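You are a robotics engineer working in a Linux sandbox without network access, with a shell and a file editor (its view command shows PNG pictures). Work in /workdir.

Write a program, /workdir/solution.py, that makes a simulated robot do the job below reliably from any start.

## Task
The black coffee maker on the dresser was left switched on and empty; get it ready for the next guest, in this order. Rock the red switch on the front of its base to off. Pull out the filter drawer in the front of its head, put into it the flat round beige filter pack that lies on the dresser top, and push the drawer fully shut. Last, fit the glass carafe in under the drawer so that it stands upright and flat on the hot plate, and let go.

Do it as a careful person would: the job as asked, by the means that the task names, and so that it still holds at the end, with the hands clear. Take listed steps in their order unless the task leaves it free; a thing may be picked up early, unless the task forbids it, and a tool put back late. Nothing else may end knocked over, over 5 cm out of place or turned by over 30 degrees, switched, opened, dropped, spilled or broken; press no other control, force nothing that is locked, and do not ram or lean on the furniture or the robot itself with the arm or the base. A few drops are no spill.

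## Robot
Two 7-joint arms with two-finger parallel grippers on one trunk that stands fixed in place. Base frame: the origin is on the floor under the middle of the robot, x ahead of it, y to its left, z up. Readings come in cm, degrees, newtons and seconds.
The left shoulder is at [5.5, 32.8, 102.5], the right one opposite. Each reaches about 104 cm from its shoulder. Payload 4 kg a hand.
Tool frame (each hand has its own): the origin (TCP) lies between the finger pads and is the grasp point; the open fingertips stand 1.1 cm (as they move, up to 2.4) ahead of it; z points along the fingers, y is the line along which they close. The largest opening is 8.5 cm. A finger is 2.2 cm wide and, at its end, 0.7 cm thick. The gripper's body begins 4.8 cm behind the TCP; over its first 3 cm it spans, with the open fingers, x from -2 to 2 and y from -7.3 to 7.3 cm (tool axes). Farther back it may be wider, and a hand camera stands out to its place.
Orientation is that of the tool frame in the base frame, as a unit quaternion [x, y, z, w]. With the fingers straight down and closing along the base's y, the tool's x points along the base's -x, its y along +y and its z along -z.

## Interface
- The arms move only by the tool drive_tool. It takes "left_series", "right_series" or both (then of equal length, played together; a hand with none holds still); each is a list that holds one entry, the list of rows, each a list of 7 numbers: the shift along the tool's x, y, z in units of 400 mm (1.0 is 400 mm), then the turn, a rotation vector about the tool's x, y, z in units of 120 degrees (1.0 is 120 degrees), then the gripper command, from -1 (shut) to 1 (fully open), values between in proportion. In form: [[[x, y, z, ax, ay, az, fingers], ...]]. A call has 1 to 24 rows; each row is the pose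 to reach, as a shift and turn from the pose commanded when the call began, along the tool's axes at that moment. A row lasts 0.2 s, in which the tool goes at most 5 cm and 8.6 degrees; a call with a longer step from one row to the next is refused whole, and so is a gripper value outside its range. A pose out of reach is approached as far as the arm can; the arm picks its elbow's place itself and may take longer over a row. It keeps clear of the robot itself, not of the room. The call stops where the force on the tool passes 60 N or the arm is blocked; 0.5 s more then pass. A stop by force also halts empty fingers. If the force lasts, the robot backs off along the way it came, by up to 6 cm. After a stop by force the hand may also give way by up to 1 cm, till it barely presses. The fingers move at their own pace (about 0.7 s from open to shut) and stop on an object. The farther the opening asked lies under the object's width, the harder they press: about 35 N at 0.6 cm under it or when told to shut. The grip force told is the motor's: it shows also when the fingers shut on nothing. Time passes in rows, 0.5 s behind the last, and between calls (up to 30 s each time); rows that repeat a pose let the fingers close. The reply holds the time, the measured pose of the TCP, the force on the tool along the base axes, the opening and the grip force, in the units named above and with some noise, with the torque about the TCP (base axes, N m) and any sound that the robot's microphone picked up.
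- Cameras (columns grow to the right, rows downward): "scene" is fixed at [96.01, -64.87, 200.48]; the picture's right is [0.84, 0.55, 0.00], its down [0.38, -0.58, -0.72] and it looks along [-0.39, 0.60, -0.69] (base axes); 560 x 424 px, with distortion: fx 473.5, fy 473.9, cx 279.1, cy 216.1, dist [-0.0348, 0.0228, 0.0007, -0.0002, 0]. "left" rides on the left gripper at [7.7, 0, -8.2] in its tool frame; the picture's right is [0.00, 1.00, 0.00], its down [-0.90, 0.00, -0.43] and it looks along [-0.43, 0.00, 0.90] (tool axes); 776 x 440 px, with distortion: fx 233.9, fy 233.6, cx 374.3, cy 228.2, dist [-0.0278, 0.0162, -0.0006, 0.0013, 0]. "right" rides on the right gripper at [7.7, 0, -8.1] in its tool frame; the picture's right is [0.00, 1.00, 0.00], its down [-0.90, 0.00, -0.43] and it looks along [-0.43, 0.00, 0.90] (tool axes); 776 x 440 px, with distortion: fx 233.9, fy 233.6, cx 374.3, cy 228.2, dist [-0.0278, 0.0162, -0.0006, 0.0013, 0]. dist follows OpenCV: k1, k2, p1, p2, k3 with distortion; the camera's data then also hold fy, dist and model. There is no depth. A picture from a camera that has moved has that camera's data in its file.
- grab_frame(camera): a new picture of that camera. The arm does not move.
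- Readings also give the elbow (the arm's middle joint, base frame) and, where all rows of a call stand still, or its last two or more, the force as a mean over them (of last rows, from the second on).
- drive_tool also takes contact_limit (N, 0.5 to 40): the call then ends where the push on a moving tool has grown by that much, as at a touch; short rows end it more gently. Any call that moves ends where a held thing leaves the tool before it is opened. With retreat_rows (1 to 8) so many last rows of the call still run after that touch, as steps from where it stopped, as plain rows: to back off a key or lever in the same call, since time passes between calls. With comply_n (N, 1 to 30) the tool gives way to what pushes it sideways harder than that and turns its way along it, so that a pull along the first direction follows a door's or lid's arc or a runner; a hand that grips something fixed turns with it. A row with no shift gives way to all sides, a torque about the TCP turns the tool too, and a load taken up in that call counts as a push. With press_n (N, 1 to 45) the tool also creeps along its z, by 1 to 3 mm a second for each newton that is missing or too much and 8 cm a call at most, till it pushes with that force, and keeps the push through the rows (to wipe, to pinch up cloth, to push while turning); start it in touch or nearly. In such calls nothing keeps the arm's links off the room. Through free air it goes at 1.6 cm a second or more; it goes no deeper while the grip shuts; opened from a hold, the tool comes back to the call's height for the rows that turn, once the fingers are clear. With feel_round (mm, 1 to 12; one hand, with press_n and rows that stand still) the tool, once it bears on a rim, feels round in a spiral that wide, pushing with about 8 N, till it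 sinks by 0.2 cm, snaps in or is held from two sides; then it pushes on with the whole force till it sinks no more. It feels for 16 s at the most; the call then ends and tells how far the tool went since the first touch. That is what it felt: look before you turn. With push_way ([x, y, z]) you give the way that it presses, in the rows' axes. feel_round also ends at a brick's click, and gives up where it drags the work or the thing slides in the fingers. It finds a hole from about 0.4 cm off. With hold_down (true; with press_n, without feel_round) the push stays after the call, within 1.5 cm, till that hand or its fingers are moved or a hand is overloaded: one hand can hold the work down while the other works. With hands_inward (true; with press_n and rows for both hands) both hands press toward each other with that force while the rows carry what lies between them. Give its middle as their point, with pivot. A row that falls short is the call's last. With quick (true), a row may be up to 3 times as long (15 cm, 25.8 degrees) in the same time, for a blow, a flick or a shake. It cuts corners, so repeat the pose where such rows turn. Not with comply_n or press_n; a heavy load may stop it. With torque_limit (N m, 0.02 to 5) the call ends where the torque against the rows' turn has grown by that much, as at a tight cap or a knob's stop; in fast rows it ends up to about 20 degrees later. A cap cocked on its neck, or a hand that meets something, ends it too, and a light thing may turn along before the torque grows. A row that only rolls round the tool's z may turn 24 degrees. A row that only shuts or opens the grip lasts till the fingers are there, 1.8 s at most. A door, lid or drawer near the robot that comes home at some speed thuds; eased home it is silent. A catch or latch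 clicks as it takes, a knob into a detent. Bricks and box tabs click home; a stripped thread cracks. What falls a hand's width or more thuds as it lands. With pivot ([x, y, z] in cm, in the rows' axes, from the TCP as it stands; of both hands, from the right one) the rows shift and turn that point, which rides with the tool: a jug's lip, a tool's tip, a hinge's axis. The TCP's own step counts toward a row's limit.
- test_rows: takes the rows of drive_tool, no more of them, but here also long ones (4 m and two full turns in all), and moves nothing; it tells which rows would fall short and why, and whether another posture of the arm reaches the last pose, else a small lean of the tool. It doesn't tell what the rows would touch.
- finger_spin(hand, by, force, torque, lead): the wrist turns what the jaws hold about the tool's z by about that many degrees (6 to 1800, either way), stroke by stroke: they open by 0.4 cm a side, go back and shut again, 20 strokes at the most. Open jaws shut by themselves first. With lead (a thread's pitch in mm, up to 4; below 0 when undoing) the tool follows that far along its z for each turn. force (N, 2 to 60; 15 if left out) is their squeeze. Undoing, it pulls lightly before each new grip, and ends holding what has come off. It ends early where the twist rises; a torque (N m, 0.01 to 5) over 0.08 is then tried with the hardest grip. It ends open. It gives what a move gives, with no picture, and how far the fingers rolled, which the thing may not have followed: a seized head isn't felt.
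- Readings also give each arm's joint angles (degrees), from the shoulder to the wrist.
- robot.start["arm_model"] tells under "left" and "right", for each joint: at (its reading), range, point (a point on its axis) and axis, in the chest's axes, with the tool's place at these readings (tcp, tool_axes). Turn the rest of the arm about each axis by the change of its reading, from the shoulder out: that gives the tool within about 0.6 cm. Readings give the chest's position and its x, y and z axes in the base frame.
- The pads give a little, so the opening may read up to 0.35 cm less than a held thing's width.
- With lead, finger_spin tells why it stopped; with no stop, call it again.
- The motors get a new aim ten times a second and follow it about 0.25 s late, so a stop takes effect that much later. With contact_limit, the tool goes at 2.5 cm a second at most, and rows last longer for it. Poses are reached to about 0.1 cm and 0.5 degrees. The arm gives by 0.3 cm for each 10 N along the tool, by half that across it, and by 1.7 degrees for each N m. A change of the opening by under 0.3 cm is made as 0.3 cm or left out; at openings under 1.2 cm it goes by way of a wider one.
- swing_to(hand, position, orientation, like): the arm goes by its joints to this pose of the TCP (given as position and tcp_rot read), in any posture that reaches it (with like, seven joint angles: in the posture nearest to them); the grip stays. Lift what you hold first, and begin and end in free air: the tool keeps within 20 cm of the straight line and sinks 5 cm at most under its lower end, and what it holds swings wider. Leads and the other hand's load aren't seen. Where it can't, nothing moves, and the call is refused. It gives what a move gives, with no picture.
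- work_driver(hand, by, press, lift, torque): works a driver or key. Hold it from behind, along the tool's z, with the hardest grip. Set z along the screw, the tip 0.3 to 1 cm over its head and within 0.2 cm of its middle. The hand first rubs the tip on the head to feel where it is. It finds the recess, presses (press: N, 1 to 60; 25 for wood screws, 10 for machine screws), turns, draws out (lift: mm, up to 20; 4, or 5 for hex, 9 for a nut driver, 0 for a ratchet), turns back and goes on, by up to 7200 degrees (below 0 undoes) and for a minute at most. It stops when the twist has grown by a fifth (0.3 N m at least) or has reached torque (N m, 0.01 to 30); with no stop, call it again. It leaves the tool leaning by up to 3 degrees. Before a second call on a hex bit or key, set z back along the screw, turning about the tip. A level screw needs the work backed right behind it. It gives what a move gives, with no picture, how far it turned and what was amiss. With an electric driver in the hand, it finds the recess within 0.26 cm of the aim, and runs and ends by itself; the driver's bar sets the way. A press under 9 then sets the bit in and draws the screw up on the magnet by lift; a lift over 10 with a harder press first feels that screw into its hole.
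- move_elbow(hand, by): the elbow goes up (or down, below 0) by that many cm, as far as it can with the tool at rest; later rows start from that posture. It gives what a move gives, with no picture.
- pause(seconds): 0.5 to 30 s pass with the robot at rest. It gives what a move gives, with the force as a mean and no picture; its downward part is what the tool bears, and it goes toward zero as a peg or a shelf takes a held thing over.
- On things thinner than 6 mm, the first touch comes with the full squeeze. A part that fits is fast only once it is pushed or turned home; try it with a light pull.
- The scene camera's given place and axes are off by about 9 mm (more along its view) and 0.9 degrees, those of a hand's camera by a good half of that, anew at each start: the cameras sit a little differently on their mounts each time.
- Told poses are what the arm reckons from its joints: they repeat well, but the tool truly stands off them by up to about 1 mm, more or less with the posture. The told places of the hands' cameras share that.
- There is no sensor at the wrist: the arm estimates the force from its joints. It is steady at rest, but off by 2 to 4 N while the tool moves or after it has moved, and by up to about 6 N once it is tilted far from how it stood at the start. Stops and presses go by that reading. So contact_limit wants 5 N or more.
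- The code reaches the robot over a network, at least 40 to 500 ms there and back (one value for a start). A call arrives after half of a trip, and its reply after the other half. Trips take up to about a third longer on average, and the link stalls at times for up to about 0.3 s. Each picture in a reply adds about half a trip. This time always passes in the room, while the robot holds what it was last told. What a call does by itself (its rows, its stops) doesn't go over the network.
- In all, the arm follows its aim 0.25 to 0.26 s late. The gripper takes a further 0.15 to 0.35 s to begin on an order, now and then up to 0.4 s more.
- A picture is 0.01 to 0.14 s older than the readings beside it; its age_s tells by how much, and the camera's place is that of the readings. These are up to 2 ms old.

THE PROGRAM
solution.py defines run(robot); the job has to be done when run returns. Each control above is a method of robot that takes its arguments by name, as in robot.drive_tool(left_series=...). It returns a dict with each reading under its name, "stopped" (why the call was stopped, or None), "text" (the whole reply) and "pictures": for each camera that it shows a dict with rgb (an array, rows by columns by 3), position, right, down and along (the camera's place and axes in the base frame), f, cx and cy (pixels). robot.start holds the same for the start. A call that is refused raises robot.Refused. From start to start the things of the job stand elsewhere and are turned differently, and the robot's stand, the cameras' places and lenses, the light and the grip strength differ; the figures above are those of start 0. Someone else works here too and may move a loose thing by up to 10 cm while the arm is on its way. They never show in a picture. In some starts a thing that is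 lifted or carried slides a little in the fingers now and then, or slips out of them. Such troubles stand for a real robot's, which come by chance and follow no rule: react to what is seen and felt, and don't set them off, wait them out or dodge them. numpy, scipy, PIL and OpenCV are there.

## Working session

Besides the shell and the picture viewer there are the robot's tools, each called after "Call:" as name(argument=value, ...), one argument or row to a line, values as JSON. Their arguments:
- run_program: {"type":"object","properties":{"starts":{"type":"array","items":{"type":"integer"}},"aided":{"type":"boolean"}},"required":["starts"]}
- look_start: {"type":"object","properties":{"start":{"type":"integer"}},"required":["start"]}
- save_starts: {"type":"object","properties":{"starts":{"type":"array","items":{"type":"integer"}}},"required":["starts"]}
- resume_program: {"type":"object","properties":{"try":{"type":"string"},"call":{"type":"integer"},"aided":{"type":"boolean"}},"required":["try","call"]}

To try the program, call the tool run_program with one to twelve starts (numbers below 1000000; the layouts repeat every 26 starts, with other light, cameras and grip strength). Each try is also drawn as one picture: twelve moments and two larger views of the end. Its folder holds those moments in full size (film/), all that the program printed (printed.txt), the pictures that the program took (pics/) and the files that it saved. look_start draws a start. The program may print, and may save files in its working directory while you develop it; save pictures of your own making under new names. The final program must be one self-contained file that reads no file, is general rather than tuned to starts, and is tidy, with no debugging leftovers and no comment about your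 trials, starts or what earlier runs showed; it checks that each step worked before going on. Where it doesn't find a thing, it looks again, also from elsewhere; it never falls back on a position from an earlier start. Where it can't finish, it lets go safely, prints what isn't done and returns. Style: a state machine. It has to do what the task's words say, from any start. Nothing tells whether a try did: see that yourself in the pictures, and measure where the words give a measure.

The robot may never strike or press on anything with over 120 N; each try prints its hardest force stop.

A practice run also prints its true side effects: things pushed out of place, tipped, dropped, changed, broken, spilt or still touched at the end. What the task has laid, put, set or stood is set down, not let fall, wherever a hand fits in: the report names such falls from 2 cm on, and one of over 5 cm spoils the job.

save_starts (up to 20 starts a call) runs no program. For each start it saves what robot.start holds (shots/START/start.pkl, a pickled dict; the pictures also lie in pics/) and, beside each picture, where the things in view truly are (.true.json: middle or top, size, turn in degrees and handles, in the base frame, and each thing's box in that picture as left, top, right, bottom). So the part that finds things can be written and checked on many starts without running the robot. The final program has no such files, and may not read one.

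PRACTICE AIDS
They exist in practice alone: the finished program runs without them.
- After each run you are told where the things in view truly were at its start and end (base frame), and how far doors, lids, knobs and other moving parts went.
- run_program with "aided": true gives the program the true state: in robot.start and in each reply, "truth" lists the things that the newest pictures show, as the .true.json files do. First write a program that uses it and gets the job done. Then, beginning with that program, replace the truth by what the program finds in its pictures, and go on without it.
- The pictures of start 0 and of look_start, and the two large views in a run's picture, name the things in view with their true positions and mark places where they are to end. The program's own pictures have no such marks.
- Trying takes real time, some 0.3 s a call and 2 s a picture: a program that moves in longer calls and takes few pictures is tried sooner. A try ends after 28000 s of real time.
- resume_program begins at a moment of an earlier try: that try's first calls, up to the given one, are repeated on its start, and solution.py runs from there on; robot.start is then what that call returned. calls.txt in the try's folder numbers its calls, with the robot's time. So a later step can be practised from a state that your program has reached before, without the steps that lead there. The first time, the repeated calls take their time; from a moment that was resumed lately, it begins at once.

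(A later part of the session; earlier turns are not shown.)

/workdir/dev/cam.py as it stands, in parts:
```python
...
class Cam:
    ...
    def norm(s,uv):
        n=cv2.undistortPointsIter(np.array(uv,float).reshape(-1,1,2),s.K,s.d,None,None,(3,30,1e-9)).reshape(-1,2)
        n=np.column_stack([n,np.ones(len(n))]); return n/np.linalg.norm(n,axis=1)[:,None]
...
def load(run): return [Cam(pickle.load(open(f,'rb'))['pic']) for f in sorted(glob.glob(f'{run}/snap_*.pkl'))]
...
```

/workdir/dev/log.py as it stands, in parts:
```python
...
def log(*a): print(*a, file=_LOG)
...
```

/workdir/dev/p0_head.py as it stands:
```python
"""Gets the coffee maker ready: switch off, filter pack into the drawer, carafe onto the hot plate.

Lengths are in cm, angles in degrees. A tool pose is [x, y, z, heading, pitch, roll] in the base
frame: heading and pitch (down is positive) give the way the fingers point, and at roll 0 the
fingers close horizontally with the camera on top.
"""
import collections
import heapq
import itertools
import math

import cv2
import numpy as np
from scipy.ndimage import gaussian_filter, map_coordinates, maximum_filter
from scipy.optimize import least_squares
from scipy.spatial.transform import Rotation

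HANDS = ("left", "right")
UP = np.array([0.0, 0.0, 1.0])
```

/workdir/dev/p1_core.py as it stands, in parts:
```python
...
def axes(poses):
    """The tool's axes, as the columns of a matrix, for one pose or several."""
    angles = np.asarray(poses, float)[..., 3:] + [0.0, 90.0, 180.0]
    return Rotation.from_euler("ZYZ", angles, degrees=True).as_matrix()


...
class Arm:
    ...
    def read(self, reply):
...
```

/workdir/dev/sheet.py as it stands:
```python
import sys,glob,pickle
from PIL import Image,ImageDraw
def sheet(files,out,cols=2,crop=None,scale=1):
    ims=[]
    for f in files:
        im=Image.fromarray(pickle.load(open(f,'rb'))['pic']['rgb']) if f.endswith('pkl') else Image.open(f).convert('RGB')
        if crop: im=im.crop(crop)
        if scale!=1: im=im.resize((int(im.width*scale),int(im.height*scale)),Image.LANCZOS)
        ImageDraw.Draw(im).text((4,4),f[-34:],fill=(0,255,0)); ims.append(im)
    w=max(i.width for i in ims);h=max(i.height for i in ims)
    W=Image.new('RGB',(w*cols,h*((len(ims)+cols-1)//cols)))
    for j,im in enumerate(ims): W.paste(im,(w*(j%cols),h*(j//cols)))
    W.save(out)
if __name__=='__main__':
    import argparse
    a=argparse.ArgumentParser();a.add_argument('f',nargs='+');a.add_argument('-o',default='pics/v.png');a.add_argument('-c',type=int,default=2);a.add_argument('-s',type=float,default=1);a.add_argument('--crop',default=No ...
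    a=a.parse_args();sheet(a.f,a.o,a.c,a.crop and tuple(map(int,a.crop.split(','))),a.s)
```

Call:
run_program(
  starts=[3,5,6,10,17,19],
  aided=true,
)

```text
start 3: the program ran to its end; ended at 273 s after 176 calls; force stops 0; side effects: coffee pack was dropped, not set down; regular coffee filter pack was let fall 19 cm into its place; picture: runs/016_start3/film.png
truly, at the start (base frame, cm): coffee maker switch middle [66.2, -2.5, 116.3], turned to 12.0 degrees (shut -12.0, open 12.0); coffee maker filter drawer middle [72.1, 1.5, 131.1], slid to 0.0 (shut 0.0, open 10.0); regular coffee filter pack middle [54.2, 11.3, 115.7], turned -132.0 degrees; coffee carafe middle [77.4, -14.8, 119.9], turned -83.0 degrees; coffee maker hot plate top [72.8, 1.5, 117.5], turned -90.0 degrees; top dresser drawer middle [62.3, 46.3, 90.7], slid to 0.0 (shut 0.0, open 35.2); television power key middle [71.4, 19.6, 126.0], slid to -0.0 (shut 0.0, open 0.2); television channel down key middle [71.4, 19.6, 132.0], slid to -0.0 (shut 0.0, open 0.2); television volume up key middle [71.4, 19.6, 135.0], slid to -0.0 (shut 0.0, open 0.2); television volume down key middle [71.4, 19.6, 138.0], slid to -0.0 (shut 0.0, open 0.2)
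truly, at the end (base frame, cm): coffee maker switch middle [66.0, -2.5, 116.2], turned to -12.0 degrees (shut -12.0, open 12.0); coffee maker filter drawer middle [62.0, 1.6, 131.1], slid to 10.0 (shut 0.0, open 10.0); regular coffee filter pack middle [51.3, 9.3, 115.7], turned -13.0 degrees; coffee carafe middle [77.4, -14.8, 119.9], turned -83.0 degrees; coffee maker hot plate top [72.7, 1.5, 117.5], turned -90.0 degrees; television volume down key middle [71.4, 19.6, 138.0], slid to -0.0 (shut 0.0, open 0.2); television volume up key middle [71.4, 19.6, 135.0], slid to -0.0 (shut 0.0, open 0.2); television channel down key middle [71.4, 19.6, 132.0], slid to -0.0 (shut 0.0, open 0.2); television channel up key middle [71.4, 19.6, 129.0], slid to -0.0 (shut 0.0, open 0.2); television power key middle [71.4, 19.6, 126.0], slid to -0.0 (shut 0.0, open 0.2); television middle [72.0, 60.2, 142.2], turned -90.0 degrees
truly, parts that move: coffee maker switch turns from -12 (shut) to 12 (open) degrees: 12 at the start, -12 to 12 on the way, -12 at the end; coffee maker filter drawer slides from 0 (shut) to 100 (open) mm: 0 at the start, 0 to 100 on the way, 100 at the end; top dresser drawer slides from 0 (shut) to 352 (open) mm: 0 at the start, 0 to 0 on the way, 0 at the end; television power key slides from 0 (shut) to 2 (open) mm: -0 at the start, -0 to -0 on the way, -0 at the end; television channel down key slides from 0 (shut) to 2 (open) mm: -0 at the start, -0 to -0 on the way, -0 at the end; television volume up key slides from 0 (shut) to 2 (open) mm: -0 at the start, -0 to -0 on the way, -0 at the end; television volume down key slides from 0 (shut) to 2 (open) mm: -0 at the start, -0 to -0 on the way, -0 at the end; television channel up key slides from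 0 (shut) to 2 (open) mm: -0 at the start, -0 to -0 on the way, -0 at the end
load_pack: the left hand did not get there: out of reach
load_pack: the left hand did not get there: stopped in row 11 (left hand): the held thing left the tool; the commanded pose is now the measured one
load_pack: the left hand did not get there: out of reach
load_pack: the left hand did not get there: out of reach
load_pack: the left hand did not get there: out of reach
load_pack: the left hand did not get there: out of reach
load_pack: the left hand did not get there: stopped in row 12 (left hand): the held thing left the tool; the commanded pose is now the measured one
Not done: put the filter pack into the drawer; shut the drawer; stand the carafe on the hot plate

start 5: the program ran to its end; ended at 181 s after 108 calls; force stops 0; side effects: none; picture: runs/016_start5/film.png
truly, at the start (base frame, cm): coffee maker switch middle [76.2, 7.5, 116.3], turned to 12.0 degrees (shut -12.0, open 12.0); coffee maker filter drawer middle [82.1, 11.5, 131.1], slid to 0.0 (shut 0.0, open 10.0); regular coffee filter pack middle [65.2, 15.7, 115.7], turned 104.0 degrees; coffee carafe middle [62.7, -8.7, 119.9], turned -123.0 degrees; coffee maker hot plate top [82.8, 11.5, 117.5], turned -90.0 degrees
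truly, at the end (base frame, cm): coffee maker switch middle [76.2, 7.5, 116.2], turned to -12.0 degrees (shut -12.0, open 12.0); coffee maker filter drawer middle [82.1, 11.5, 131.1], slid to 0.01 (shut 0.0, open 10.0); coffee carafe middle [80.5, 11.6, 122.4], turned 2.0 degrees; coffee maker hot plate top [82.8, 11.6, 117.5], turned -90.0 degrees; television volume down key middle [81.4, 29.6, 138.0], slid to -0.0 (shut 0.0, open 0.2); television volume up key middle [81.4, 29.6, 135.0], slid to -0.0 (shut 0.0, open 0.2); television channel down key middle [81.4, 29.6, 132.0], slid to -0.0 (shut 0.0, open 0.2); television channel up key middle [81.4, 29.6, 129.0], slid to -0.0 (shut 0.0, open 0.2); television power key middle [81.4, 29.6, 126.0], slid to -0.0 (shut 0.0, open 0.2)
truly, parts that move: coffee maker switch turns from -12 (shut) to 12 (open) degrees: 12 at the start, -12 to 12 on the way, -12 at the end; coffee maker filter drawer slides from 0 (shut) to 100 (open) mm: 0 at the start, 0 to 100 on the way, 0.1 at the end; television volume down key slides from 0 (shut) to 2 (open) mm: -0 at the start, -0 to -0 on the way, -0 at the end; television volume up key slides from 0 (shut) to 2 (open) mm: -0 at the start, -0 to -0 on the way, -0 at the end; television channel down key slides from 0 (shut) to 2 (open) mm: -0 at the start, -0 to -0 on the way, -0 at the end; television channel up key slides from 0 (shut) to 2 (open) mm: -0 at the start, -0 to -0 on the way, -0 at the end; television power key slides from 0 (shut) to 2 (open) mm: -0 at the start, -0 to -0 on the way, -0 at the end
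The coffee maker is ready.

start 6: the program ran to its end; ended at 427 s after 227 calls; force stops 0; side effects: none; picture: runs/016_start6/film.png
truly, at the start (base frame, cm): coffee maker switch middle [76.2, -2.5, 116.3], turned to 12.0 degrees (shut -12.0, open 12.0); coffee maker filter drawer middle [82.1, 1.5, 131.1], slid to 0.0 (shut 0.0, open 10.0); regular coffee filter pack middle [67.1, 6.8, 115.7], turned 72.0 degrees; coffee carafe middle [63.8, -10.5, 119.9], turned 109.0 degrees; coffee maker hot plate top [82.8, 1.5, 117.5], turned -90.0 degrees; top dresser drawer middle [72.3, 46.3, 90.7], slid to 0.0 (shut 0.0, open 35.2)
truly, at the end (base frame, cm): coffee maker switch middle [75.9, -2.5, 116.2], turned to -12.0 degrees (shut -12.0, open 12.0); coffee maker filter drawer middle [71.9, 1.5, 131.1], slid to 10.0 (shut 0.0, open 10.0); regular coffee filter pack middle [68.7, 12.8, 115.7], turned -14.0 degrees; brewer basket top [72.6, 1.5, 129.7], turned -90.0 degrees; coffee carafe middle [63.8, -10.5, 119.9], turned 109.0 degrees; coffee maker hot plate top [82.6, 1.5, 117.5], turned -90.0 degrees; television volume down key middle [81.4, 19.6, 138.0], slid to -0.0 (shut 0.0, open 0.2); television volume up key middle [81.4, 19.6, 135.0], slid to -0.0 (shut 0.0, open 0.2); television channel down key middle [81.4, 19.6, 132.0], slid to -0.0 (shut 0.0, open 0.2)
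truly, parts that move: coffee maker switch turns from -12 (shut) to 12 (open) degrees: 12 at the start, -12 to 12 on the way, -12 at the end; coffee maker filter drawer slides from 0 (shut) to 100 (open) mm: 0 at the start, 0 to 100 on the way, 100 at the end; top dresser drawer slides from 0 (shut) to 352 (open) mm: 0 at the start, 0 to 0 on the way, 0 at the end; television volume down key slides from 0 (shut) to 2 (open) mm: -0 at the start, -0 to -0 on the way, -0 at the end; television volume up key slides from 0 (shut) to 2 (open) mm: -0 at the start, -0 to -0 on the way, -0 at the end; television channel down key slides from 0 (shut) to 2 (open) mm: -0 at the start, -0 to -0 on the way, -0 at the end; television channel up key slides from 0 (shut) to 2 (open) mm: -0 at the start, -0 to -0 on the way, -0 at the end; television power key slides from 0 (shut) to 2 (open) mm: -0 at the start, -0 to -0 on the way, -0 at the end
load_pack: the left hand did not get there: out of reach
set_pack_aside: the left hand did not get there: out of reach
load_pack: the left hand did not get there: out of reach
set_pack_aside: the left hand did not get there: out of reach
load_pack: the left hand did not get there: out of reach
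set_pack_aside: the left hand did not get there: out of reach
load_pack: the left hand did not get there: out of reach
set_pack_aside: the left hand did not get there: out of reach
load_pack: the left hand did not get there: out of reach
set_pack_aside: the left hand did not get there: out of reach
load_pack: the left hand did not get there: out of reach
set_pack_aside: the left hand did not get there: out of reach
load_pack: the left hand did not get there: out of reach
set_pack_aside: the left hand did not get there: out of reach
Not done: put the filter pack into the drawer; shut the drawer; stand the carafe on the hot plate

start 10: the program ran to its end; ended at 202 s after 127 calls; force stops 0; side effects: coffee pack on the floor; coffee pack was dropped, not set down; regular coffee filter pack was let fall 133 cm into its place; picture: runs/016_start10/film.png
truly, at the start (base frame, cm): coffee maker switch middle [66.2, -2.5, 116.3], turned to 12.0 degrees (shut -12.0, open 12.0); coffee maker filter drawer middle [72.1, 1.5, 131.1], slid to 0.0 (shut 0.0, open 10.0); regular coffee filter pack middle [59.2, 11.2, 115.7], turned -173.0 degrees; coffee carafe middle [70.6, -21.1, 119.9], turned 148.0 degrees; coffee maker hot plate top [72.8, 1.5, 117.5], turned -90.0 degrees; top dresser drawer middle [62.3, 46.3, 90.7], slid to 0.0 (shut 0.0, open 35.2); television power key middle [71.4, 19.6, 126.0], slid to -0.0 (shut 0.0, open 0.2); television channel up key middle [71.4, 19.6, 129.0], slid to -0.0 (shut 0.0, open 0.2); television channel down key middle [71.4, 19.6, 132.0], slid to -0.0 (shut 0.0, open 0.2); television volume up key middle [71.4, 19.6, 135.0], slid to -0.0 (shut 0.0, open 0.2); television volume down key middle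 [71.4, 19.6, 138.0], slid to -0.0 (shut 0.0, open 0.2)
truly, at the end (base frame, cm): coffee maker switch middle [66.0, -2.6, 116.2], turned to -12.0 degrees (shut -12.0, open 12.0); coffee maker filter drawer middle [62.0, 1.4, 131.1], slid to 9.97 (shut 0.0, open 10.0); regular coffee filter pack middle [31.5, 8.5, 0.7], turned 23.0 degrees; coffee carafe middle [70.6, -21.1, 119.9], turned 148.0 degrees; coffee maker hot plate top [72.7, 1.4, 117.5], turned -90.0 degrees; television volume down key middle [71.4, 19.6, 138.0], slid to -0.0 (shut 0.0, open 0.2); television volume up key middle [71.4, 19.6, 135.0], slid to -0.0 (shut 0.0, open 0.2); television channel down key middle [71.4, 19.6, 132.0], slid to -0.0 (shut 0.0, open 0.2); television channel up key middle [71.4, 19.6, 129.0], slid to -0.0 (shut 0.0, open 0.2); television power key middle [71.4, 19.6, 126.0], slid to -0.0 (shut 0.0, open 0.2); television middle [72.0, 60.2, 142.2], turned -90.0 degrees
truly, parts that move: coffee maker switch turns from -12 (shut) to 12 (open) degrees: 12 at the start, -12 to 12 on the way, -12 at the end; coffee maker filter drawer slides from 0 (shut) to 100 (open) mm: 0 at the start, 0 to 99.8 on the way, 99.7 at the end; top dresser drawer slides from 0 (shut) to 352 (open) mm: 0 at the start, 0 to 0 on the way, 0 at the end; television power key slides from 0 (shut) to 2 (open) mm: -0 at the start, -0 to -0 on the way, -0 at the end; television channel up key slides from 0 (shut) to 2 (open) mm: -0 at the start, -0 to -0 on the way, -0 at the end; television channel down key slides from 0 (shut) to 2 (open) mm: -0 at the start, -0 to -0 on the way, -0 at the end; television volume up key slides from 0 (shut) to 2 (open) mm: -0 at the start, -0 to -0 on the way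, -0 at the end; television volume down key slides from 0 (shut) to 2 (open) mm: -0 at the start, -0 to -0 on the way, -0 at the end
load_pack: the left hand did not get there: out of reach
load_pack: the left hand did not get there: out of reach
load_pack: the left hand did not get there: out of reach
load_pack: the left hand did not get there: out of reach
set_pack_aside: the left hand did not get there: stopped in row 3 (left hand): the held thing left the tool; the commanded pose is now the measured one
load_pack: no hand has room to take the pack
load_pack: no hand has room to take the pack
load_pack: no hand has room to take the pack
Not done: put the filter pack into the drawer; shut the drawer; stand the carafe on the hot plate

start 17: the program ran to its end; ended at 206 s after 128 calls; force stops 0; side effects: none; picture: runs/016_start17/film.png
truly, at the start (base frame, cm): coffee maker switch middle [71.2, 7.5, 116.3], turned to 12.0 degrees (shut -12.0, open 12.0); coffee maker filter drawer middle [77.1, 11.5, 131.1], slid to 0.0 (shut 0.0, open 10.0); regular coffee filter pack middle [63.2, 20.1, 115.7], turned -101.0 degrees; coffee carafe middle [57.3, -11.0, 119.9], turned 113.0 degrees; coffee maker hot plate top [77.8, 11.5, 117.5], turned -90.0 degrees; top dresser drawer middle [67.3, 56.3, 90.7], slid to 0.0 (shut 0.0, open 35.2)
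truly, at the end (base frame, cm): coffee maker switch middle [71.2, 7.6, 116.2], turned to -12.0 degrees (shut -12.0, open 12.0); coffee maker filter drawer middle [77.2, 11.6, 131.1], slid to 0.0 (shut 0.0, open 10.0); coffee carafe middle [75.5, 11.7, 122.4], turned 1.0 degrees; coffee maker hot plate top [77.8, 11.6, 117.5], turned -90.0 degrees; television volume down key middle [76.4, 29.6, 138.0], slid to -0.0 (shut 0.0, open 0.2); television volume up key middle [76.4, 29.6, 135.0], slid to -0.0 (shut 0.0, open 0.2); television channel down key middle [76.4, 29.6, 132.0], slid to -0.0 (shut 0.0, open 0.2); television channel up key middle [76.4, 29.6, 129.0], slid to -0.0 (shut 0.0, open 0.2); television power key middle [76.4, 29.6, 126.0], slid to -0.0 (shut 0.0, open 0.2)
truly, parts that move: coffee maker switch turns from -12 (shut) to 12 (open) degrees: 12 at the start, -12 to 12 on the way, -12 at the end; coffee maker filter drawer slides from 0 (shut) to 100 (open) mm: 0 at the start, 0 to 100 on the way, 0 at the end; top dresser drawer slides from 0 (shut) to 352 (open) mm: 0 at the start, 0 to 0 on the way, 0 at the end; television volume down key slides from 0 (shut) to 2 (open) mm: -0 at the start, -0 to -0 on the way, -0 at the end; television volume up key slides from 0 (shut) to 2 (open) mm: -0 at the start, -0 to -0 on the way, -0 at the end; television channel down key slides from 0 (shut) to 2 (open) mm: -0 at the start, -0 to -0 on the way, -0 at the end; television channel up key slides from 0 (shut) to 2 (open) mm: -0 at the start, -0 to -0 on the way, -0 at the end; television power key slides from 0 (shut) to 2 (open) mm: -0 at the start, -0 to -0 on the way, -0 at the end
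fit_carafe: the right hand did not get there: out of reach
The coffee maker is ready.

start 19: the program ran to its end; ended at 206 s after 131 calls; force stops 0; side effects: none; picture: runs/016_start19/film.png
truly, at the start (base frame, cm): coffee maker switch middle [71.2, -2.5, 116.3], turned to 12.0 degrees (shut -12.0, open 12.0); coffee maker filter drawer middle [77.1, 1.5, 131.1], slid to 0.0 (shut 0.0, open 10.0); regular coffee filter pack middle [63.2, 5.7, 115.7], turned -103.0 degrees; coffee carafe middle [57.8, -12.9, 119.9], turned -157.0 degrees; coffee maker hot plate top [77.8, 1.5, 117.5], turned -90.0 degrees; top dresser drawer middle [67.3, 46.3, 90.7], slid to 0.0 (shut 0.0, open 35.2); television power key middle [76.4, 19.6, 126.0], slid to -0.0 (shut 0.0, open 0.2); television channel up key middle [76.4, 19.6, 129.0], slid to -0.0 (shut 0.0, open 0.2)
truly, at the end (base frame, cm): coffee maker switch middle [71.1, -2.6, 116.2], turned to -12.0 degrees (shut -12.0, open 12.0); coffee maker filter drawer middle [77.1, 1.4, 131.1], slid to 0.0 (shut 0.0, open 10.0); coffee carafe middle [75.6, 2.4, 122.4], turned -29.0 degrees; coffee maker hot plate top [77.7, 1.4, 117.5], turned -90.0 degrees; television volume down key middle [76.4, 19.6, 138.0], slid to -0.0 (shut 0.0, open 0.2); television volume up key middle [76.4, 19.6, 135.0], slid to -0.0 (shut 0.0, open 0.2); television channel down key middle [76.4, 19.6, 132.0], slid to -0.0 (shut 0.0, open 0.2); television channel up key middle [76.4, 19.6, 129.0], slid to -0.0 (shut 0.0, open 0.2); television power key middle [76.4, 19.6, 126.0], slid to -0.0 (shut 0.0, open 0.2)
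truly, parts that move: coffee maker switch turns from -12 (shut) to 12 (open) degrees: 12 at the start, -12 to 12 on the way, -12 at the end; coffee maker filter drawer slides from 0 (shut) to 100 (open) mm: 0 at the start, 0 to 100 on the way, 0 at the end; top dresser drawer slides from 0 (shut) to 352 (open) mm: 0 at the start, 0 to 0 on the way, 0 at the end; television power key slides from 0 (shut) to 2 (open) mm: -0 at the start, -0 to -0 on the way, -0 at the end; television channel up key slides from 0 (shut) to 2 (open) mm: -0 at the start, -0 to -0 on the way, -0 at the end; television volume down key slides from 0 (shut) to 2 (open) mm: -0 at the start, -0 to -0 on the way, -0 at the end; television volume up key slides from 0 (shut) to 2 (open) mm: -0 at the start, -0 to -0 on the way, -0 at the end; television channel down key slides from 0 (shut) to 2 (open) mm: -0 at the start, -0 to -0 on the way, -0 at the end
load_pack: the left hand did not get there: out of reach
set_pack_aside: the left hand did not get there: stopped in row 7 (left hand): the held thing left the tool; the commanded pose is now the measured one
The coffee maker is ready.
```

```bash
cd /workdir && for s in 3 10 6 19 17; do echo == $s; grep -v '^TRUTH' runs/016_start$s/log.txt | grep -n -i -B4 -m1 'out of reach' | cut -c1-330; done; echo; echo == left tool;  for s in 3 10 19; do echo == $s; grep -v '^TRUTH' runs/016_start$s/log.txt | grep -n -i -B4 -m1 'left the tool' | cut -c1-260; done
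```

```text
== 3
33-l  76.3 grip<take_pack         [53.57, 11.51, 116.83, -20.13, 30.06, 0.08] F[-2.4, 2.7, 0.2] g7.08 q[70, -7, 37, 118, 62, 15, -63] e[5, 38, 144] 
34-l  77.5 take_pack<load_pack    [53.6, 11.5, 117.65, -20.13, 30.06, 0.08] F[-2.5, 2.2, 0.8] g7.08 q[71, -8, 38, 117, 58, 17, -60] e[5, 38, 144] 
35-l  81.1 carry<lower_pack       [52.96, 11.35, 138.92, -45.37, 44.84, -0.29] F[-1.0, 0.5, 0.0] g7.08 q[138, -24, 80, 52, 27, 83, 4] e[19, 43, 141] 
36-l  82.9 carry<lower_pack       [58.24, 4.21, 141.27, -49.95, 42.73, -0.24] F[-1.1, 2.7, 0.4] g7.08 q[172, -31, 96, 28, 38, 90, 9] e[27, 34, 139] 
37:l  83.9 carry<lower_pack       [59.87, 3.51, 139.94, -47.46, 43.51, -0.08] F[0.8, 0.1, -0.1] g7.08 q[175, -33, 94, 29, 44, 90, 6] e[28, 34, 138] left hand out of reach, approached as far as the arm can: row 2 (row 2: joint 1 at its end (1 is at the shoulder); short by 2.0 cm
== 10
33-l  74.9 grip<take_pack         [58.63, 11.35, 117.01, -20.0, 30.04, -0.05] F[-1.8, -0.2, -2.9] g7.11 q[89, 0, 66, 113, 17, 8, -18] e[7, 32, 145] 
34-l  76.1 take_pack<load_pack    [58.67, 11.42, 117.78, -20.0, 30.04, -0.05] F[-4.4, -1.5, -5.0] g7.11 q[88, -1, 65, 111, 20, 9, -21] e[7, 33, 145] 
35-l  77.8 carry<lower_pack       [58.89, 12.89, 124.14, -27.55, 34.68, 0.14] F[-1.8, 0.5, -1.4] g7.11 q[107, -13, 78, 96, 17, 31, -6] e[10, 41, 144] 
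36-l  80.2 carry<lower_pack       [56.03, 11.35, 139.94, -35.99, 35.02, 0.14] F[-0.9, 1.4, -3.0] g7.11 q[120, -16, 80, 65, 14, 62, 4] e[12, 42, 143] 
37:l  82.2 carry<lower_pack       [60.92, 3.44, 139.02, -44.28, 43.82, -0.08] F[-1.5, -0.5, -2.5] g7.11 q[175, -32, 98, 31, 44, 88, 3] e[28, 34, 138] left hand out of reach, approached as far as the arm can: row 5 (row 5: joint 1 at its end (1 is at the shoulder); short by 1.0 cm
== 6
37-l  99.3 carry<lower_pack       [60.25, 10.81, 131.56, -22.48, 25.85, 0.11] F[1.6, -2.3, 4.1] g7.28 q[113, -15, 72, 92, 44, 34, -33] e[11, 42, 143] 
38-l 101.4 carry<lower_pack       [64.13, 8.97, 139.83, -32.8, 30.28, 0.15] F[0.5, -2.5, 4.2] g7.28 q[145, -27, 88, 60, 40, 59, -10] e[22, 42, 140] 
39-l 103.6 carry<lower_pack       [70.95, 3.13, 138.88, -44.86, 31.19, 0.09] F[-0.9, -2.3, 4.0] g7.28 q[171, -40, 94, 34, 45, 70, 9] e[32, 36, 135] 
40-l 106.3 lower_pack<load_pack   [72.22, 1.92, 136.38, -45.03, 33.98, -0.03] F[1.3, -2.4, 3.3] g7.28 q[175, -42, 97, 30, 47, 72, 10] e[34, 34, 134] 
41:l 107.5 feel<lower_pack        [72.32, 1.9, 135.99, -44.78, 34.47, 0.12] F[1.2, -2.6, 3.1] g7.28 q[176, -42, 97, 29, 47, 72, 10] e[34, 34, 134] left hand out of reach, approached as far as the arm can: row 2 (row 2: joint 1 at its end (1 is at the shoulder); short by 0.5 cm
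== 19
35-l  77.6 take_pack<load_pack    [62.67, 6.06, 117.45, -30.35, 29.91, -0.22] F[-0.6, -2.2, -0.6] g6.98 q[147, -16, 114, 103, 42, 12, -30] e[16, 38, 143] 
36-l  80.4 carry<lower_pack       [55.98, 10.14, 131.37, -27.95, 29.46, -0.07] F[-0.1, -1.3, 2.1] g6.91 q[102, -16, 60, 92, 33, 38, -22] e[9, 44, 143] 
37-l  82.2 carry<lower_pack       [59.68, 8.7, 139.66, -34.93, 35.96, -0.18] F[-1.8, -0.3, 1.8] g6.91 q[144, -21, 92, 57, 28, 66, -4] e[19, 41, 142] 
38-l  84.0 carry<lower_pack       [66.32, 2.95, 138.86, -45.4, 37.85, -0.38] F[-0.1, -0.7, 3.9] g6.91 q[174, -35, 102, 30, 38, 78, 8] e[30, 34, 137] 
39:l  85.4 lower_pack<load_pack   [66.75, 2.53, 137.65, -45.16, 39.02, -0.22] F[-1.1, 0.3, 1.2] g6.91 q[176, -38, 95, 30, 47, 81, 6] e[31, 34, 136] left hand out of reach, approached as far as the arm can: row 3 (row 3: joint 1 at its end (1 is at the shoulder); short by 0.5 cm
== 17
66-r 140.9 take_carafe<fit_carafe [59.83, -17.97, 121.2, 93.18, 21.97, -0.14] F[-2.7, -2.8, -3.7] g3.40 q[-24, 40, -22, 57, -54, 96, 98] e[30, -44, 135] 
67-r 142.7 grip<take_carafe       [59.83, -17.99, 121.22, 93.18, 21.92, 0.15] F[-2.8, -2.7, -2.5] g1.21 q[-24, 40, -22, 57, -54, 96, 97] e[30, -44, 135] 
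68-r 144.3 take_carafe<fit_carafe [59.84, -17.98, 122.89, 93.07, 22.22, -0.16] F[-2.7, -1.8, -4.9] g1.21 q[-23, 39, -22, 54, -54, 98, 95] e[30, -44, 135] 
69-r 147.8 carry<fit_carafe       [56.95, -4.23, 122.94, 43.74, 22.14, 0.01] F[-3.9, -1.5, -5.6] g1.21 q[-10, 4, -28, 105, -75, 24, 86] e[8, -34, 145] 
70:r 153.7 carry<fit_carafe       [55.67, 1.82, 122.95, 22.3, 21.55, -0.16] F[-1.3, -2.3, -4.6] g1.21 q[113, 35, 107, 106, -82, 28, 53] e[-2, -10, 136] right hand out of reach, approached as far as the arm can: row 5 (row 5: the arm would meet the robot's body; short by 1.6 cm and 

== left tool
== 3
49-l 106.9 feel<take_pack         [58.06, 12.87, 116.52, -19.8, 29.8, 0.04] F[-2.8, 2.5, 4.8] g8.53 q[127, -33, 73, 115, 92, 46, -77] e[20, 50, 138] 
50-l 108.0 take_pack<load_pack    [58.06, 12.89, 116.91, -19.64, 29.84, 0.33] F[-2.4, 3.3, -1.3] g8.53 q[127, -33, 72, 114, 91, 46, -76] e[20, 50, 138] 
51-l 110.1 grip<take_pack         [58.05, 12.89, 116.96, -19.8, 30.33, 0.12] F[-1.4, 1.3, 1.8] g6.96 q[127, -33, 72, 114, 90, 46, -75] e[20, 50, 138] 
52-l 111.3 take_pack<load_pack    [58.15, 12.85, 117.7, -19.8, 30.33, 0.12] F[-1.3, 2.3, 0.6] g6.96 q[127, -33, 71, 113, 88, 46, -73] e[20, 50, 138] 
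53:l 114.4 carry<lower_pack       [52.96, 11.31, 138.88, -45.26, 45.13, -0.07] F[-0.3, 1.2, 0.6] g5.92 q[147, -34, 61, 52, 52, 92, -7] e[26, 45, 138] heard: thud | stopped in row 11 (left hand): the held thing left the tool; the commanded pose is now the measu
== 10
89-l 178.5 take_pack<load_pack    [58.31, 12.36, 117.77, -19.81, 29.83, 0.29] F[-1.8, -0.2, -3.5] g6.95 q[141, 3, 124, 112, -22, 10, 21] e[5, 30, 145] 
90-l 181.8 carry<lower_pack       [52.83, 11.15, 139.01, -44.67, 45.01, 0.13] F[-2.3, 0.6, -2.3] g6.95 q[151, -9, 131, 52, -12, 81, 25] e[12, 34, 144] 
91-l 183.8 carry<lower_pack       [58.74, 4.18, 141.39, -49.67, 42.37, 0.22] F[-0.6, 0.3, -1.6] g6.95 q[175, -27, 119, 27, 18, 88, 15] e[25, 33, 140] 
92-l 184.9 carry<lower_pack       [59.92, 3.66, 140.3, -47.62, 43.27, 0.04] F[-1.2, 0.9, -2.8] g6.95 q[175, -32, 98, 28, 40, 90, 8] e[28, 33, 139] left hand out of reach, approached as far as the arm can: row 1 (row 1: joint 1 at its end (1 is at the shoulder)
93:l 186.6 carry<set_pack_aside   [56.79, 7.0, 140.39, -47.37, 43.2, 0.18] F[-0.8, -1.4, -0.8] g6.12 q[159, -28, 91, 40, 34, 86, 6] e[24, 39, 140] heard: thud | stopped in row 3 (left hand): the held thing left the tool; the commanded pose is now the measured 
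== 19
39-l  85.4 lower_pack<load_pack   [66.75, 2.53, 137.65, -45.16, 39.02, -0.22] F[-1.1, 0.3, 1.2] g6.91 q[176, -38, 95, 30, 47, 81, 6] e[31, 34, 136] left hand out of reach, approached as far as the arm can: row 3 (row 3: joint 1 at its end (1 is at the shoulder
40-l  87.5 carry<set_pack_aside   [60.42, 5.41, 140.1, -40.51, 38.13, -0.17] F[0.3, 0.5, 1.2] g6.91 q[159, -29, 88, 46, 42, 76, -4] e[25, 39, 140] 
41-l  88.9 carry<set_pack_aside   [58.24, 11.05, 137.61, -45.26, 39.1, -0.48] F[1.4, 0.0, 1.0] g6.91 q[140, -31, 76, 57, 36, 74, 2] e[23, 46, 139] 
42-l  91.1 carry<set_pack_aside   [60.67, 11.62, 127.67, -12.83, 34.55, -0.51] F[-0.5, -1.5, 1.4] g6.91 q[132, -11, 92, 87, 43, 44, -40] e[12, 38, 144] 
43:l  93.1 carry<set_pack_aside   [62.98, 12.07, 117.91, 18.75, 29.92, -0.13] F[-0.5, -1.1, -1.6] g6.26 q[175, -36, 102, 90, 95, 90, -98] e[30, 34, 137] stopped in row 7 (left hand): the held thing left the tool; the commanded pose is now the measured one
```

```bash
cd /workdir && cat > dev/post.py <<'EOF'
import sys,re,numpy as np,pickle
exec(open('/workdir/dev/p0_head.py').read()+open('/workdir/dev/p1_core.py').read())
def rows(run):
    for l in open(run+'/log.txt'):
        m=re.match(r'([lr]) +([\d.]+) (\S+) +(\[.*?\]) F(\[.*?\]) g([\d.]+) q(\[.*?\]) e(\[.*?\]) ?(.*)',l)
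        if m: yield m[1],float(m[2]),m[3],np.array(eval(m[4])),float(m[6]),np.array(eval(m[7])),np.array(eval(m[8])),m[9]
def swivel(h,p,e):
    sh=np.array([5.5,32.8*(1 if h=='l' else -1),102.5]);w=p[:3]-30.95*axes(p)[:,2];u=(w-sh)/np.linalg.norm(w-sh)
    a=np.cross(UP,u);a/=np.linalg.norm(a);t=np.cross(u,a)
    return np.degrees(np.arctan2((e-sh)@a,(e-sh)@t)),np.linalg.norm(w-sh)
if __name__=='__main__':
    last=None
    for h,t,who,p,g,q,e,x in rows(sys.argv[1]):
        if (len(sys.argv)>2 and h!=sys.argv[2]) or (last is not None and np.abs(q-last).max()<6): continue
        last=q;print(h,who[:20].ljust(20),p[:5].round().astype(int),q,e,'sw %.0f span %.0f'%swivel(h,p,e),x[:30])
EOF
python - <<'EOF'
import pickle,numpy as np
s=pickle.load(open('/workdir/shots/0/start.pkl','rb'))
for h in('left','right'):
    m=s['arm_model'][h];print(h,m['range'],np.round(m['axis'][0],2),np.round(m['point'][:2],1).tolist())
EOF
python dev/post.py runs/016_start5 l; echo; python dev/post.py runs/016_start17 r
```

```text
left [[-175.0, 175.0], [-126.0, 126.0], [-175.0, 175.0], [2.0, 145.0], [-175.0, 175.0], [-117.0, 117.0], [-175.0, 175.0]] [ 0.  0. -1.] [[6.0, 33.0, -12.8], [5.5, 32.8, 0.0]]
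right [[-175.0, 175.0], [-126.0, 126.0], [-175.0, 175.0], [2.0, 145.0], [-175.0, 175.0], [-117.0, 117.0], [-175.0, 175.0]] [0. 0. 1.] [[6.0, -33.0, -12.8], [5.5, -32.8, 0.0]]
l __init__<__init__    [  37   33  113 -135   90] [-107  -15  -83   90  -15   92 -157] [  8  22 143] sw -25 span 52 
l unfold<run           [ 31  33 124   0  90] [ -90  -16  -58   75  -15  113 -152] [  5  21 143] sw -32 span 58 
l swing<unfold         [ 41  33 146 -15  25] [ 14 -25  17  78 -13  64  19] [-11  38 141] sw 41 span 58 
l travel<look_from     [ 53  29 144 -25  28] [ 26 -10  32  71 -28  64  34] [  0  37 144] sw 16 span 61 
l travel<look_from     [ 64  25 142 -35  30] [ 17  12  42  54 -56  78  49] [ 15  31 144] sw -13 span 66 
l travel<look_from     [ 61   6 142  18  30] [ 68  34  71  26  -2  86 -36] [ 16  11 137] sw -54 span 72 
l travel<look_from     [ 64  12 134   0  15] [105  14  86  91  38  22 -55] [  4  22 143] sw -22 span 53 
l travel<look_from     [ 66   8 130   0  30] [ 76  19  58  73  12  42 -33] [ 10  20 142] sw -21 span 60 
l travel<switch_off    [ 70   8 123   0  30] [ 68  25  54  79   8  30 -33] [ 14  16 141] sw -25 span 58 
l switch_off<run       [ 75   8 120   0  30] [ 59  30  48  75   4  28 -29] [ 18  15 139] sw -25 span 60 
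l switch_off<run       [ 70   8 123   0  30] [ 68  25  54  79   8  30 -33] [ 13  17 140] sw -24 span 58 
l travel<slide_drawer  [ 69  12 133   0  12] [ 88  22  79  89  21  12 -44] [  8  17 141] sw -30 span 54 
l slide_drawer<open_dr [ 75  12 133   0  12] [ 68  25  62  80  17  13 -39] [ 14  16 140] sw -29 span 58 
l bear_along<slide_dra [ 71  12 133   0  11] [ 80  24  72  86  19  11 -42] [ 10  16 141] sw -30 span 55 
l bear_along<slide_dra [ 68  12 133   0  12] [ 91  22  82  91  21  11 -44] [  7  16 141] sw -32 span 53 
l bear_along<slide_dra [ 65  12 133   0  12] [103  22  93  95  22  12 -46] [  3  17 141] sw -33 span 51 
l slide_drawer<open_dr [ 59  12 132   0  12] [122  24 110 102  22  12 -46] [ -2  17 141] sw -38 span 48 
l travel<close_in      [ 57  19 130 -20  30] [176   7 172  95 -24  36  27] [  1  31 144] sw -6 span 51 
l travel<close_in      [ 60  18 120 -20  30] [162   2 155 109 -41  18  46] [  5  31 144] sw -4 span 44 
l take_pack<load_pack  [ 64  16 118 -20  30] [166  -6 153 104 -26  12  32] [ 10  32 144] sw 0 span 47 
l feel<take_pack       [ 64  16 117 -20  30] [160  -7 147 105 -22  10  28] [ 11  33 144] sw 3 span 46 
l feel<take_pack       [ 65  16 116 -20  30] [155  -8 141 107 -16   8  23] [ 12  34 144] sw 5 span 46 
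l carry<lower_pack     [ 62  19 130 -30  34] [133  -4 130  81 -27  47  37] [  9  34 145] sw 3 span 57 
l carry<lower_pack     [ 63  21 139 -45  34] [138 -17 130  53 -23  73  42] [ 16  40 143] sw 20 span 67 
l carry<lower_pack     [ 71  13 139 -45  35] [167 -32 138  29  -4  75  29] [ 27  36 139] sw 26 span 72 
l feel<lower_pack      [ 73  11 135 -45  40] [174 -37 140  22   2  81  28] [ 31  34 136] sw 34 span 73 
l lower_pack<load_pack [ 71  13 139 -45  34] [166 -31 138  30  -5  75  30] [ 27  36 139] sw 26 span 72 
l travel<slide_drawer  [ 65  13 140 -35  30] [154 -14 135  58 -12  56  24] [ 15  36 143] sw 15 span 65 
l travel<slide_drawer  [ 59  12 133   0  12] [120  28 113 102  -5  12 -21] [ -3  15 139] sw -44 span 48 
l slide_drawer<shut_dr [ 65  12 133   0  12] [103  26  97  95  -6  11 -20] [  3  14 140] sw -40 span 51 
l bear_along<slide_dra [ 68  12 133   0  11] [ 92  26  88  91  -6  10 -20] [  6  14 140] sw -38 span 53 
l bear_along<slide_dra [ 71  12 133   0  11] [ 82  26  79  87  -8  10 -19] [ 10  14 140] sw -36 span 55 
l bear_along<slide_dra [ 75  12 133   0  11] [ 72  28  70  81  -9  10 -18] [ 13  14 139] sw -35 span 57 heard: thud
l slide_drawer<shut_dr [ 69  12 132   0  12] [ 90  26  86  92  -6   9 -20] [  7  14 140] sw -37 span 53 
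l travel<look_from     [ 68  17 134 -23  21] [ 38   6  36  83 -42  30  42] [ 10  30 144] sw -5 span 56 
l travel<look_from     [ 68  23 137 -45  30] [ -2  19  16  52 -56  76  58] [ 20  34 142] sw -6 span 67 
l travel<close_in      [ 67  13 130 -69  26] [ -3  29   7  53 -65  83  77] [ 26  35 139] sw -1 span 66 
l travel<close_in      [ 66   3 123 -93  22] [  0  47  -2  35 -67  94  84] [ 37  33 131] sw 3 span 71 
l take_carafe<fit_cara [ 66  -2 121 -93  22] [  6  47   0  40 -68  88  86] [ 37  30 131] sw 2 span 70 
l carry<fit_carafe     [ 63   2 123 -63  22] [  9  19   3  85 -73  54  91] [ 20  31 142] sw 0 span 55 
l carry<fit_carafe     [ 60   6 123 -32  22] [ 23   3   1 105 -65  10  69] [  8  33 144] sw 2 span 46 
l carry<fit_carafe     [ 59   8 123  -1  22] [ 99  54 120 103 -75  43  30] [  2  -1 127] sw -82 span 48 
l carry<fit_carafe     [ 59  11 123  30  22] [ 87  72 130  83 -51  65 -18] [ 10  -7 115] sw -114 span 56 
l raise_elbow<carry    [ 59  11 123  30  22] [ 84  26  50  83  50  62 -90] [  9  14 140] sw -23 span 56 
l feel<slide_carafe_in [ 62  11 125  30  22] [ 78  28  48  76  47  62 -83] [ 11  13 139] sw -25 span 59 
l feel<slide_carafe_in [ 65  11 125  30  22] [ 72  31  47  71  44  60 -80] [ 13  12 138] sw -26 span 61 
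l feel<slide_carafe_in [ 69  11 125  30  22] [ 67  34  45  65  41  59 -77] [ 16  11 137] sw -27 span 63 
l feel<slide_carafe_in [ 72  11 125  30  22] [ 62  37  43  59  38  59 -74] [ 19  11 136] sw -26 span 65 
l travel<rest          [ 55  21 136   7  24] [ 86 -10  38  90  65  62 -66] [  6  40 144] sw 14 span 53 
l travel<rest          [ 41  33 146 -15  25] [ 88 -38  16  77  58  86 -30] [  6  59 136] sw 116 span 58 

r __init__<__init__    [ 37 -34 113 -90  90] [-110  -22  -76   90  -21   95 -148] [ 10 -17 141] sw 38 span 52 
r unfold<run           [ 31 -34 124 -27  90] [ -96  -19  -57   75  -18  114 -147] [  7 -19 142] sw 40 span 58 
r swing<unfold         [ 42 -33 146  15  25] [ 13 -25  17  78 -14  64  20] [-11 -38 141] sw -40 span 58 
r travel<look_from     [ 50 -17 144  25  27] [ 15 -11   2  74 -13  56  13] [ -2 -36 144] sw -4 span 59 
r travel<look_from     [ 59  -1 142  35  30] [22  9 -7 56 -5 55  7] [ 12 -31 144] sw -5 span 65 
r travel<look_from     [ 59  12 134   0  15] [ 78  27  28  61  56  56 -74] [ 11 -14 140] sw 12 span 64 
r travel<close_in      [ 60  -6 131  47  19] [ -5   4 -15  93 -68  36  77] [  9 -34 144] sw -4 span 51 
r travel<close_in      [ 60 -24 127  93  22] [-26  43 -21  38 -55 108  86] [ 31 -46 133] sw -20 span 70 
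r travel<close_in      [ 60 -24 124  93  22] [-27  42 -21  47 -54 105  94] [ 31 -46 134] sw -16 span 68 
r take_carafe<fit_cara [ 60 -18 121  93  22] [-24  40 -22  57 -54  96  98] [ 30 -44 135] sw -17 span 65 
r carry<fit_carafe     [ 57  -4 123  44  22] [-10   4 -28 105 -75  24  86] [  8 -34 145] sw -4 span 45 
r carry<fit_carafe     [ 56   2 123  22  22] [113  35 107 106 -82  28  53] [ -2 -10 136] sw 52 span 46 right hand out of reach, appro
r carry<set_carafe_asi [ 53   4 123 -20  22] [100  39  68  72  28  61 -76] [  2  -6 135] sw 43 span 60 
r set_carafe_down<set_ [ 48   6 123 -20  22] [104  36  60  71  36  70 -82] [  1  -8 136] sw 36 span 61 
r travel<close_in      [ 46   0 130  21  22] [131 -17  53 103  79  61 -80] [ 14 -41 143] sw -25 span 47 
r travel<close_in      [ 48   1 123  21  22] [132 -10  66 111  84  46 -92] [ 11 -38 144] sw -15 span 43 
r close_in<take_carafe [ 50   2 123  21  22] [134  -3  78 110  81  33 -91] [  8 -33 144] sw -4 span 44 
r take_carafe<fit_cara [ 53   3 121  21  22] [117  11  77 108  66  15 -82] [  3 -25 144] sw 14 span 45 
r carry<fit_carafe     [ 54  11 123  20  22] [101  19  58  93  46  22 -69] [  4 -19 142] sw 19 span 52 
r feel<slide_carafe_in [ 57  11 125  20  22] [ 90  20  49  87  39  23 -59] [  7 -18 142] sw 18 span 54 
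r feel<slide_carafe_in [ 60  11 125  20  22] [ 82  21  44  83  34  22 -54] [  9 -18 142] sw 16 span 56 
r feel<slide_carafe_in [ 64  11 125  20  22] [ 73  24  38  79  30  21 -48] [ 12 -17 141] sw 15 span 58 
r feel<slide_carafe_in [ 67  11 125  20  22] [ 65  26  32  74  26  21 -43] [ 14 -16 140] sw 16 span 59 
r set_carafe_down<fit_ [ 63  10 126  20  22] [ 74  20  38  82  31  21 -48] [ 11 -19 142] sw 14 span 57 
r travel<rest          [ 56  -5 133  18  23] [ 83  -4  40  93  47  34 -50] [  6 -36 144] sw -6 span 52 
r travel<rest          [ 49 -19 139  16  24] [ 84 -25  28  92  53  58 -42] [  5 -51 141] sw -41 span 52 
r travel<rest          [ 42 -33 146  15  25] [ 79 -37  18  78  50  80 -26] [  2 -58 136] sw -106 span 58 
```

```bash
cd /workdir && for s in 3 10 19; do echo == $s; grep -E 'take_pack|lower_pack|set_pack' runs/016_start$s/log.txt | grep -E '^l.*(grip<|carry<lower|take_pack<load)' | awk '{printf "%s %s z%s %s | ", $2, substr($3,1,8), $6, $13} END{print ""}' | cut -c1-1500; done; grep -n -E ' 7[3-9]\.[0-9]' runs/016_start3/calls.txt | cut -c1-140
```

```text
== 3
69.1 take_pac z118.38, g8.53 | 74.0 take_pac z116.79, g8.53 | 76.3 grip<tak z116.83, g7.08 | 77.5 take_pac z117.65, g7.08 | 81.1 carry<lo z138.92, g7.08 | 82.9 carry<lo z141.27, g7.08 | 83.9 carry<lo z139.94, g7.08 | 103.1 take_pac z118.42, g8.53 | 108.0 take_pac z116.91, g8.53 | 110.1 grip<tak z116.96, g6.96 | 111.3 take_pac z117.7, g6.96 | 114.4 carry<lo z138.88, g5.92 | 123.5 take_pac z118.4, g8.53 | 128.3 take_pac z116.91, g8.53 | 130.9 grip<tak z116.95, g6.96 | 132.1 take_pac z117.77, g6.96 | 135.4 carry<lo z138.95, g6.96 | 137.2 carry<lo z141.36, g6.96 | 138.5 carry<lo z140.06, g6.96 | 157.6 take_pac z118.5, g8.53 | 162.5 take_pac z116.99, g8.53 | 164.8 grip<tak z117.01, g7.05 | 166.0 take_pac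 z117.82, g7.05 | 169.3 carry<lo z138.99, g7.05 | 171.2 carry<lo z141.43, g7.05 | 172.2 carry<lo z140.44, g7.05 | 190.6 take_pac z118.53, g8.53 | 195.5 take_pac z117.02, g8.53 | 197.6 grip<tak z117.05, g7.08 | 198.8 take_pac z117.73, g7.08 | 202.1 carry<lo z138.99, g7.08 | 203.9 carry<lo z141.38, g7.08 | 205.0 carry<lo z139.96, g7.08 | 224.2 take_pac z118.4, g8.53 | 229.1 take_pac z116.94, g8.53 | 231.4 grip<tak z116.96, g7.16 | 232.6 take_pac z117.67, g7.16 | 235.9 carry<lo z138.97, g7.08 | 237.7 carry<lo z141.34, g7.08 | 238.8 carry<lo z139.9, g7.08 | 258.1 take_pac z118.42, g8.53 | 263.0 take_pac z116.91, g8.53 | 265.3 grip<tak z116.94, g7.16 | 266.5 take_pac z117.67, g7.16 | 269.8 carry<lo z138.93, g6.03 | 
== 10
68.0 take_pac z118.47, g8.51 | 72.8 take_pac z117.0, g8.51 | 74.9 grip<tak z117.01, g7.11 | 76.1 take_pac z117.78, g7.11 | 77.8 carry<lo z124.14, g7.11 | 80.2 carry<lo z139.94, g7.11 | 82.2 carry<lo z139.02, g7.11 | 103.1 take_pac z118.4, g8.47 | 107.9 take_pac z116.91, g8.47 | 110.1 grip<tak z116.93, g7.03 | 111.3 take_pac z117.66, g7.03 | 114.5 carry<lo z138.94, g7.03 | 116.3 carry<lo z141.32, g7.03 | 117.4 carry<lo z139.89, g7.03 | 136.1 take_pac z118.47, g8.51 | 140.9 take_pac z116.95, g8.51 | 143.2 grip<tak z116.98, g6.99 | 144.3 take_pac z117.73, g6.99 | 147.6 carry<lo z138.98, g6.99 | 149.4 carry<lo z141.35, g6.99 | 150.3 carry<lo z140.45, g6.99 | 170.2 take_pac z118.43, g8.51 | 175.0 take_pac z116.95, g8.51 | 177.3 grip<tak z116.99, g6.95 | 178.5 take_pac z117.77, g6.95 | 181.8 carry<lo z139.01, g6.95 | 183.8 carry<lo z141.39, g6.95 | 184.9 carry<lo z140.3, g6.95 | 
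== 19
69.3 take_pac z118.29, g8.53 | 74.1 take_pac z116.63, g8.53 | 76.4 grip<tak z116.77, g6.98 | 77.6 take_pac z117.45, g6.98 | 80.4 carry<lo z131.37, g6.91 | 82.2 carry<lo z139.66, g6.91 | 84.0 carry<lo z138.86, g6.91 | 105.0 take_pac z118.41, g8.53 | 109.7 take_pac z116.9, g8.53 | 112.1 grip<tak z116.92, g7.06 | 113.2 take_pac z117.71, g7.06 | 116.6 carry<lo z139.37, g7.06 | 118.6 carry<lo z138.87, g7.06 | 
45:45 73.0 s drive_tool
46:46 74.0 s drive_tool
47:47 76.3 s drive_tool
48:48 77.5 s drive_tool
```

```bash
cd /workdir && ls runs/016_start19/*lower_pack* runs/016_start6/*lower_pack* | head -4; python dev/sheet.py $(ls runs/016_start19/*lower_pack* | head -2) $(ls runs/016_start6/*lower_pack* | head -1) $(ls runs/016_start5/*lower_pack* | head -1) -c 2 -s 2 --crop 220,150,540,400
```

```text
runs/016_start19/snap_16_lower_pack.pkl
runs/016_start19/snap_21_lower_pack.pkl
runs/016_start19/snap_22_lower_pack.pkl
runs/016_start6/snap_16_lower_pack.pkl
```

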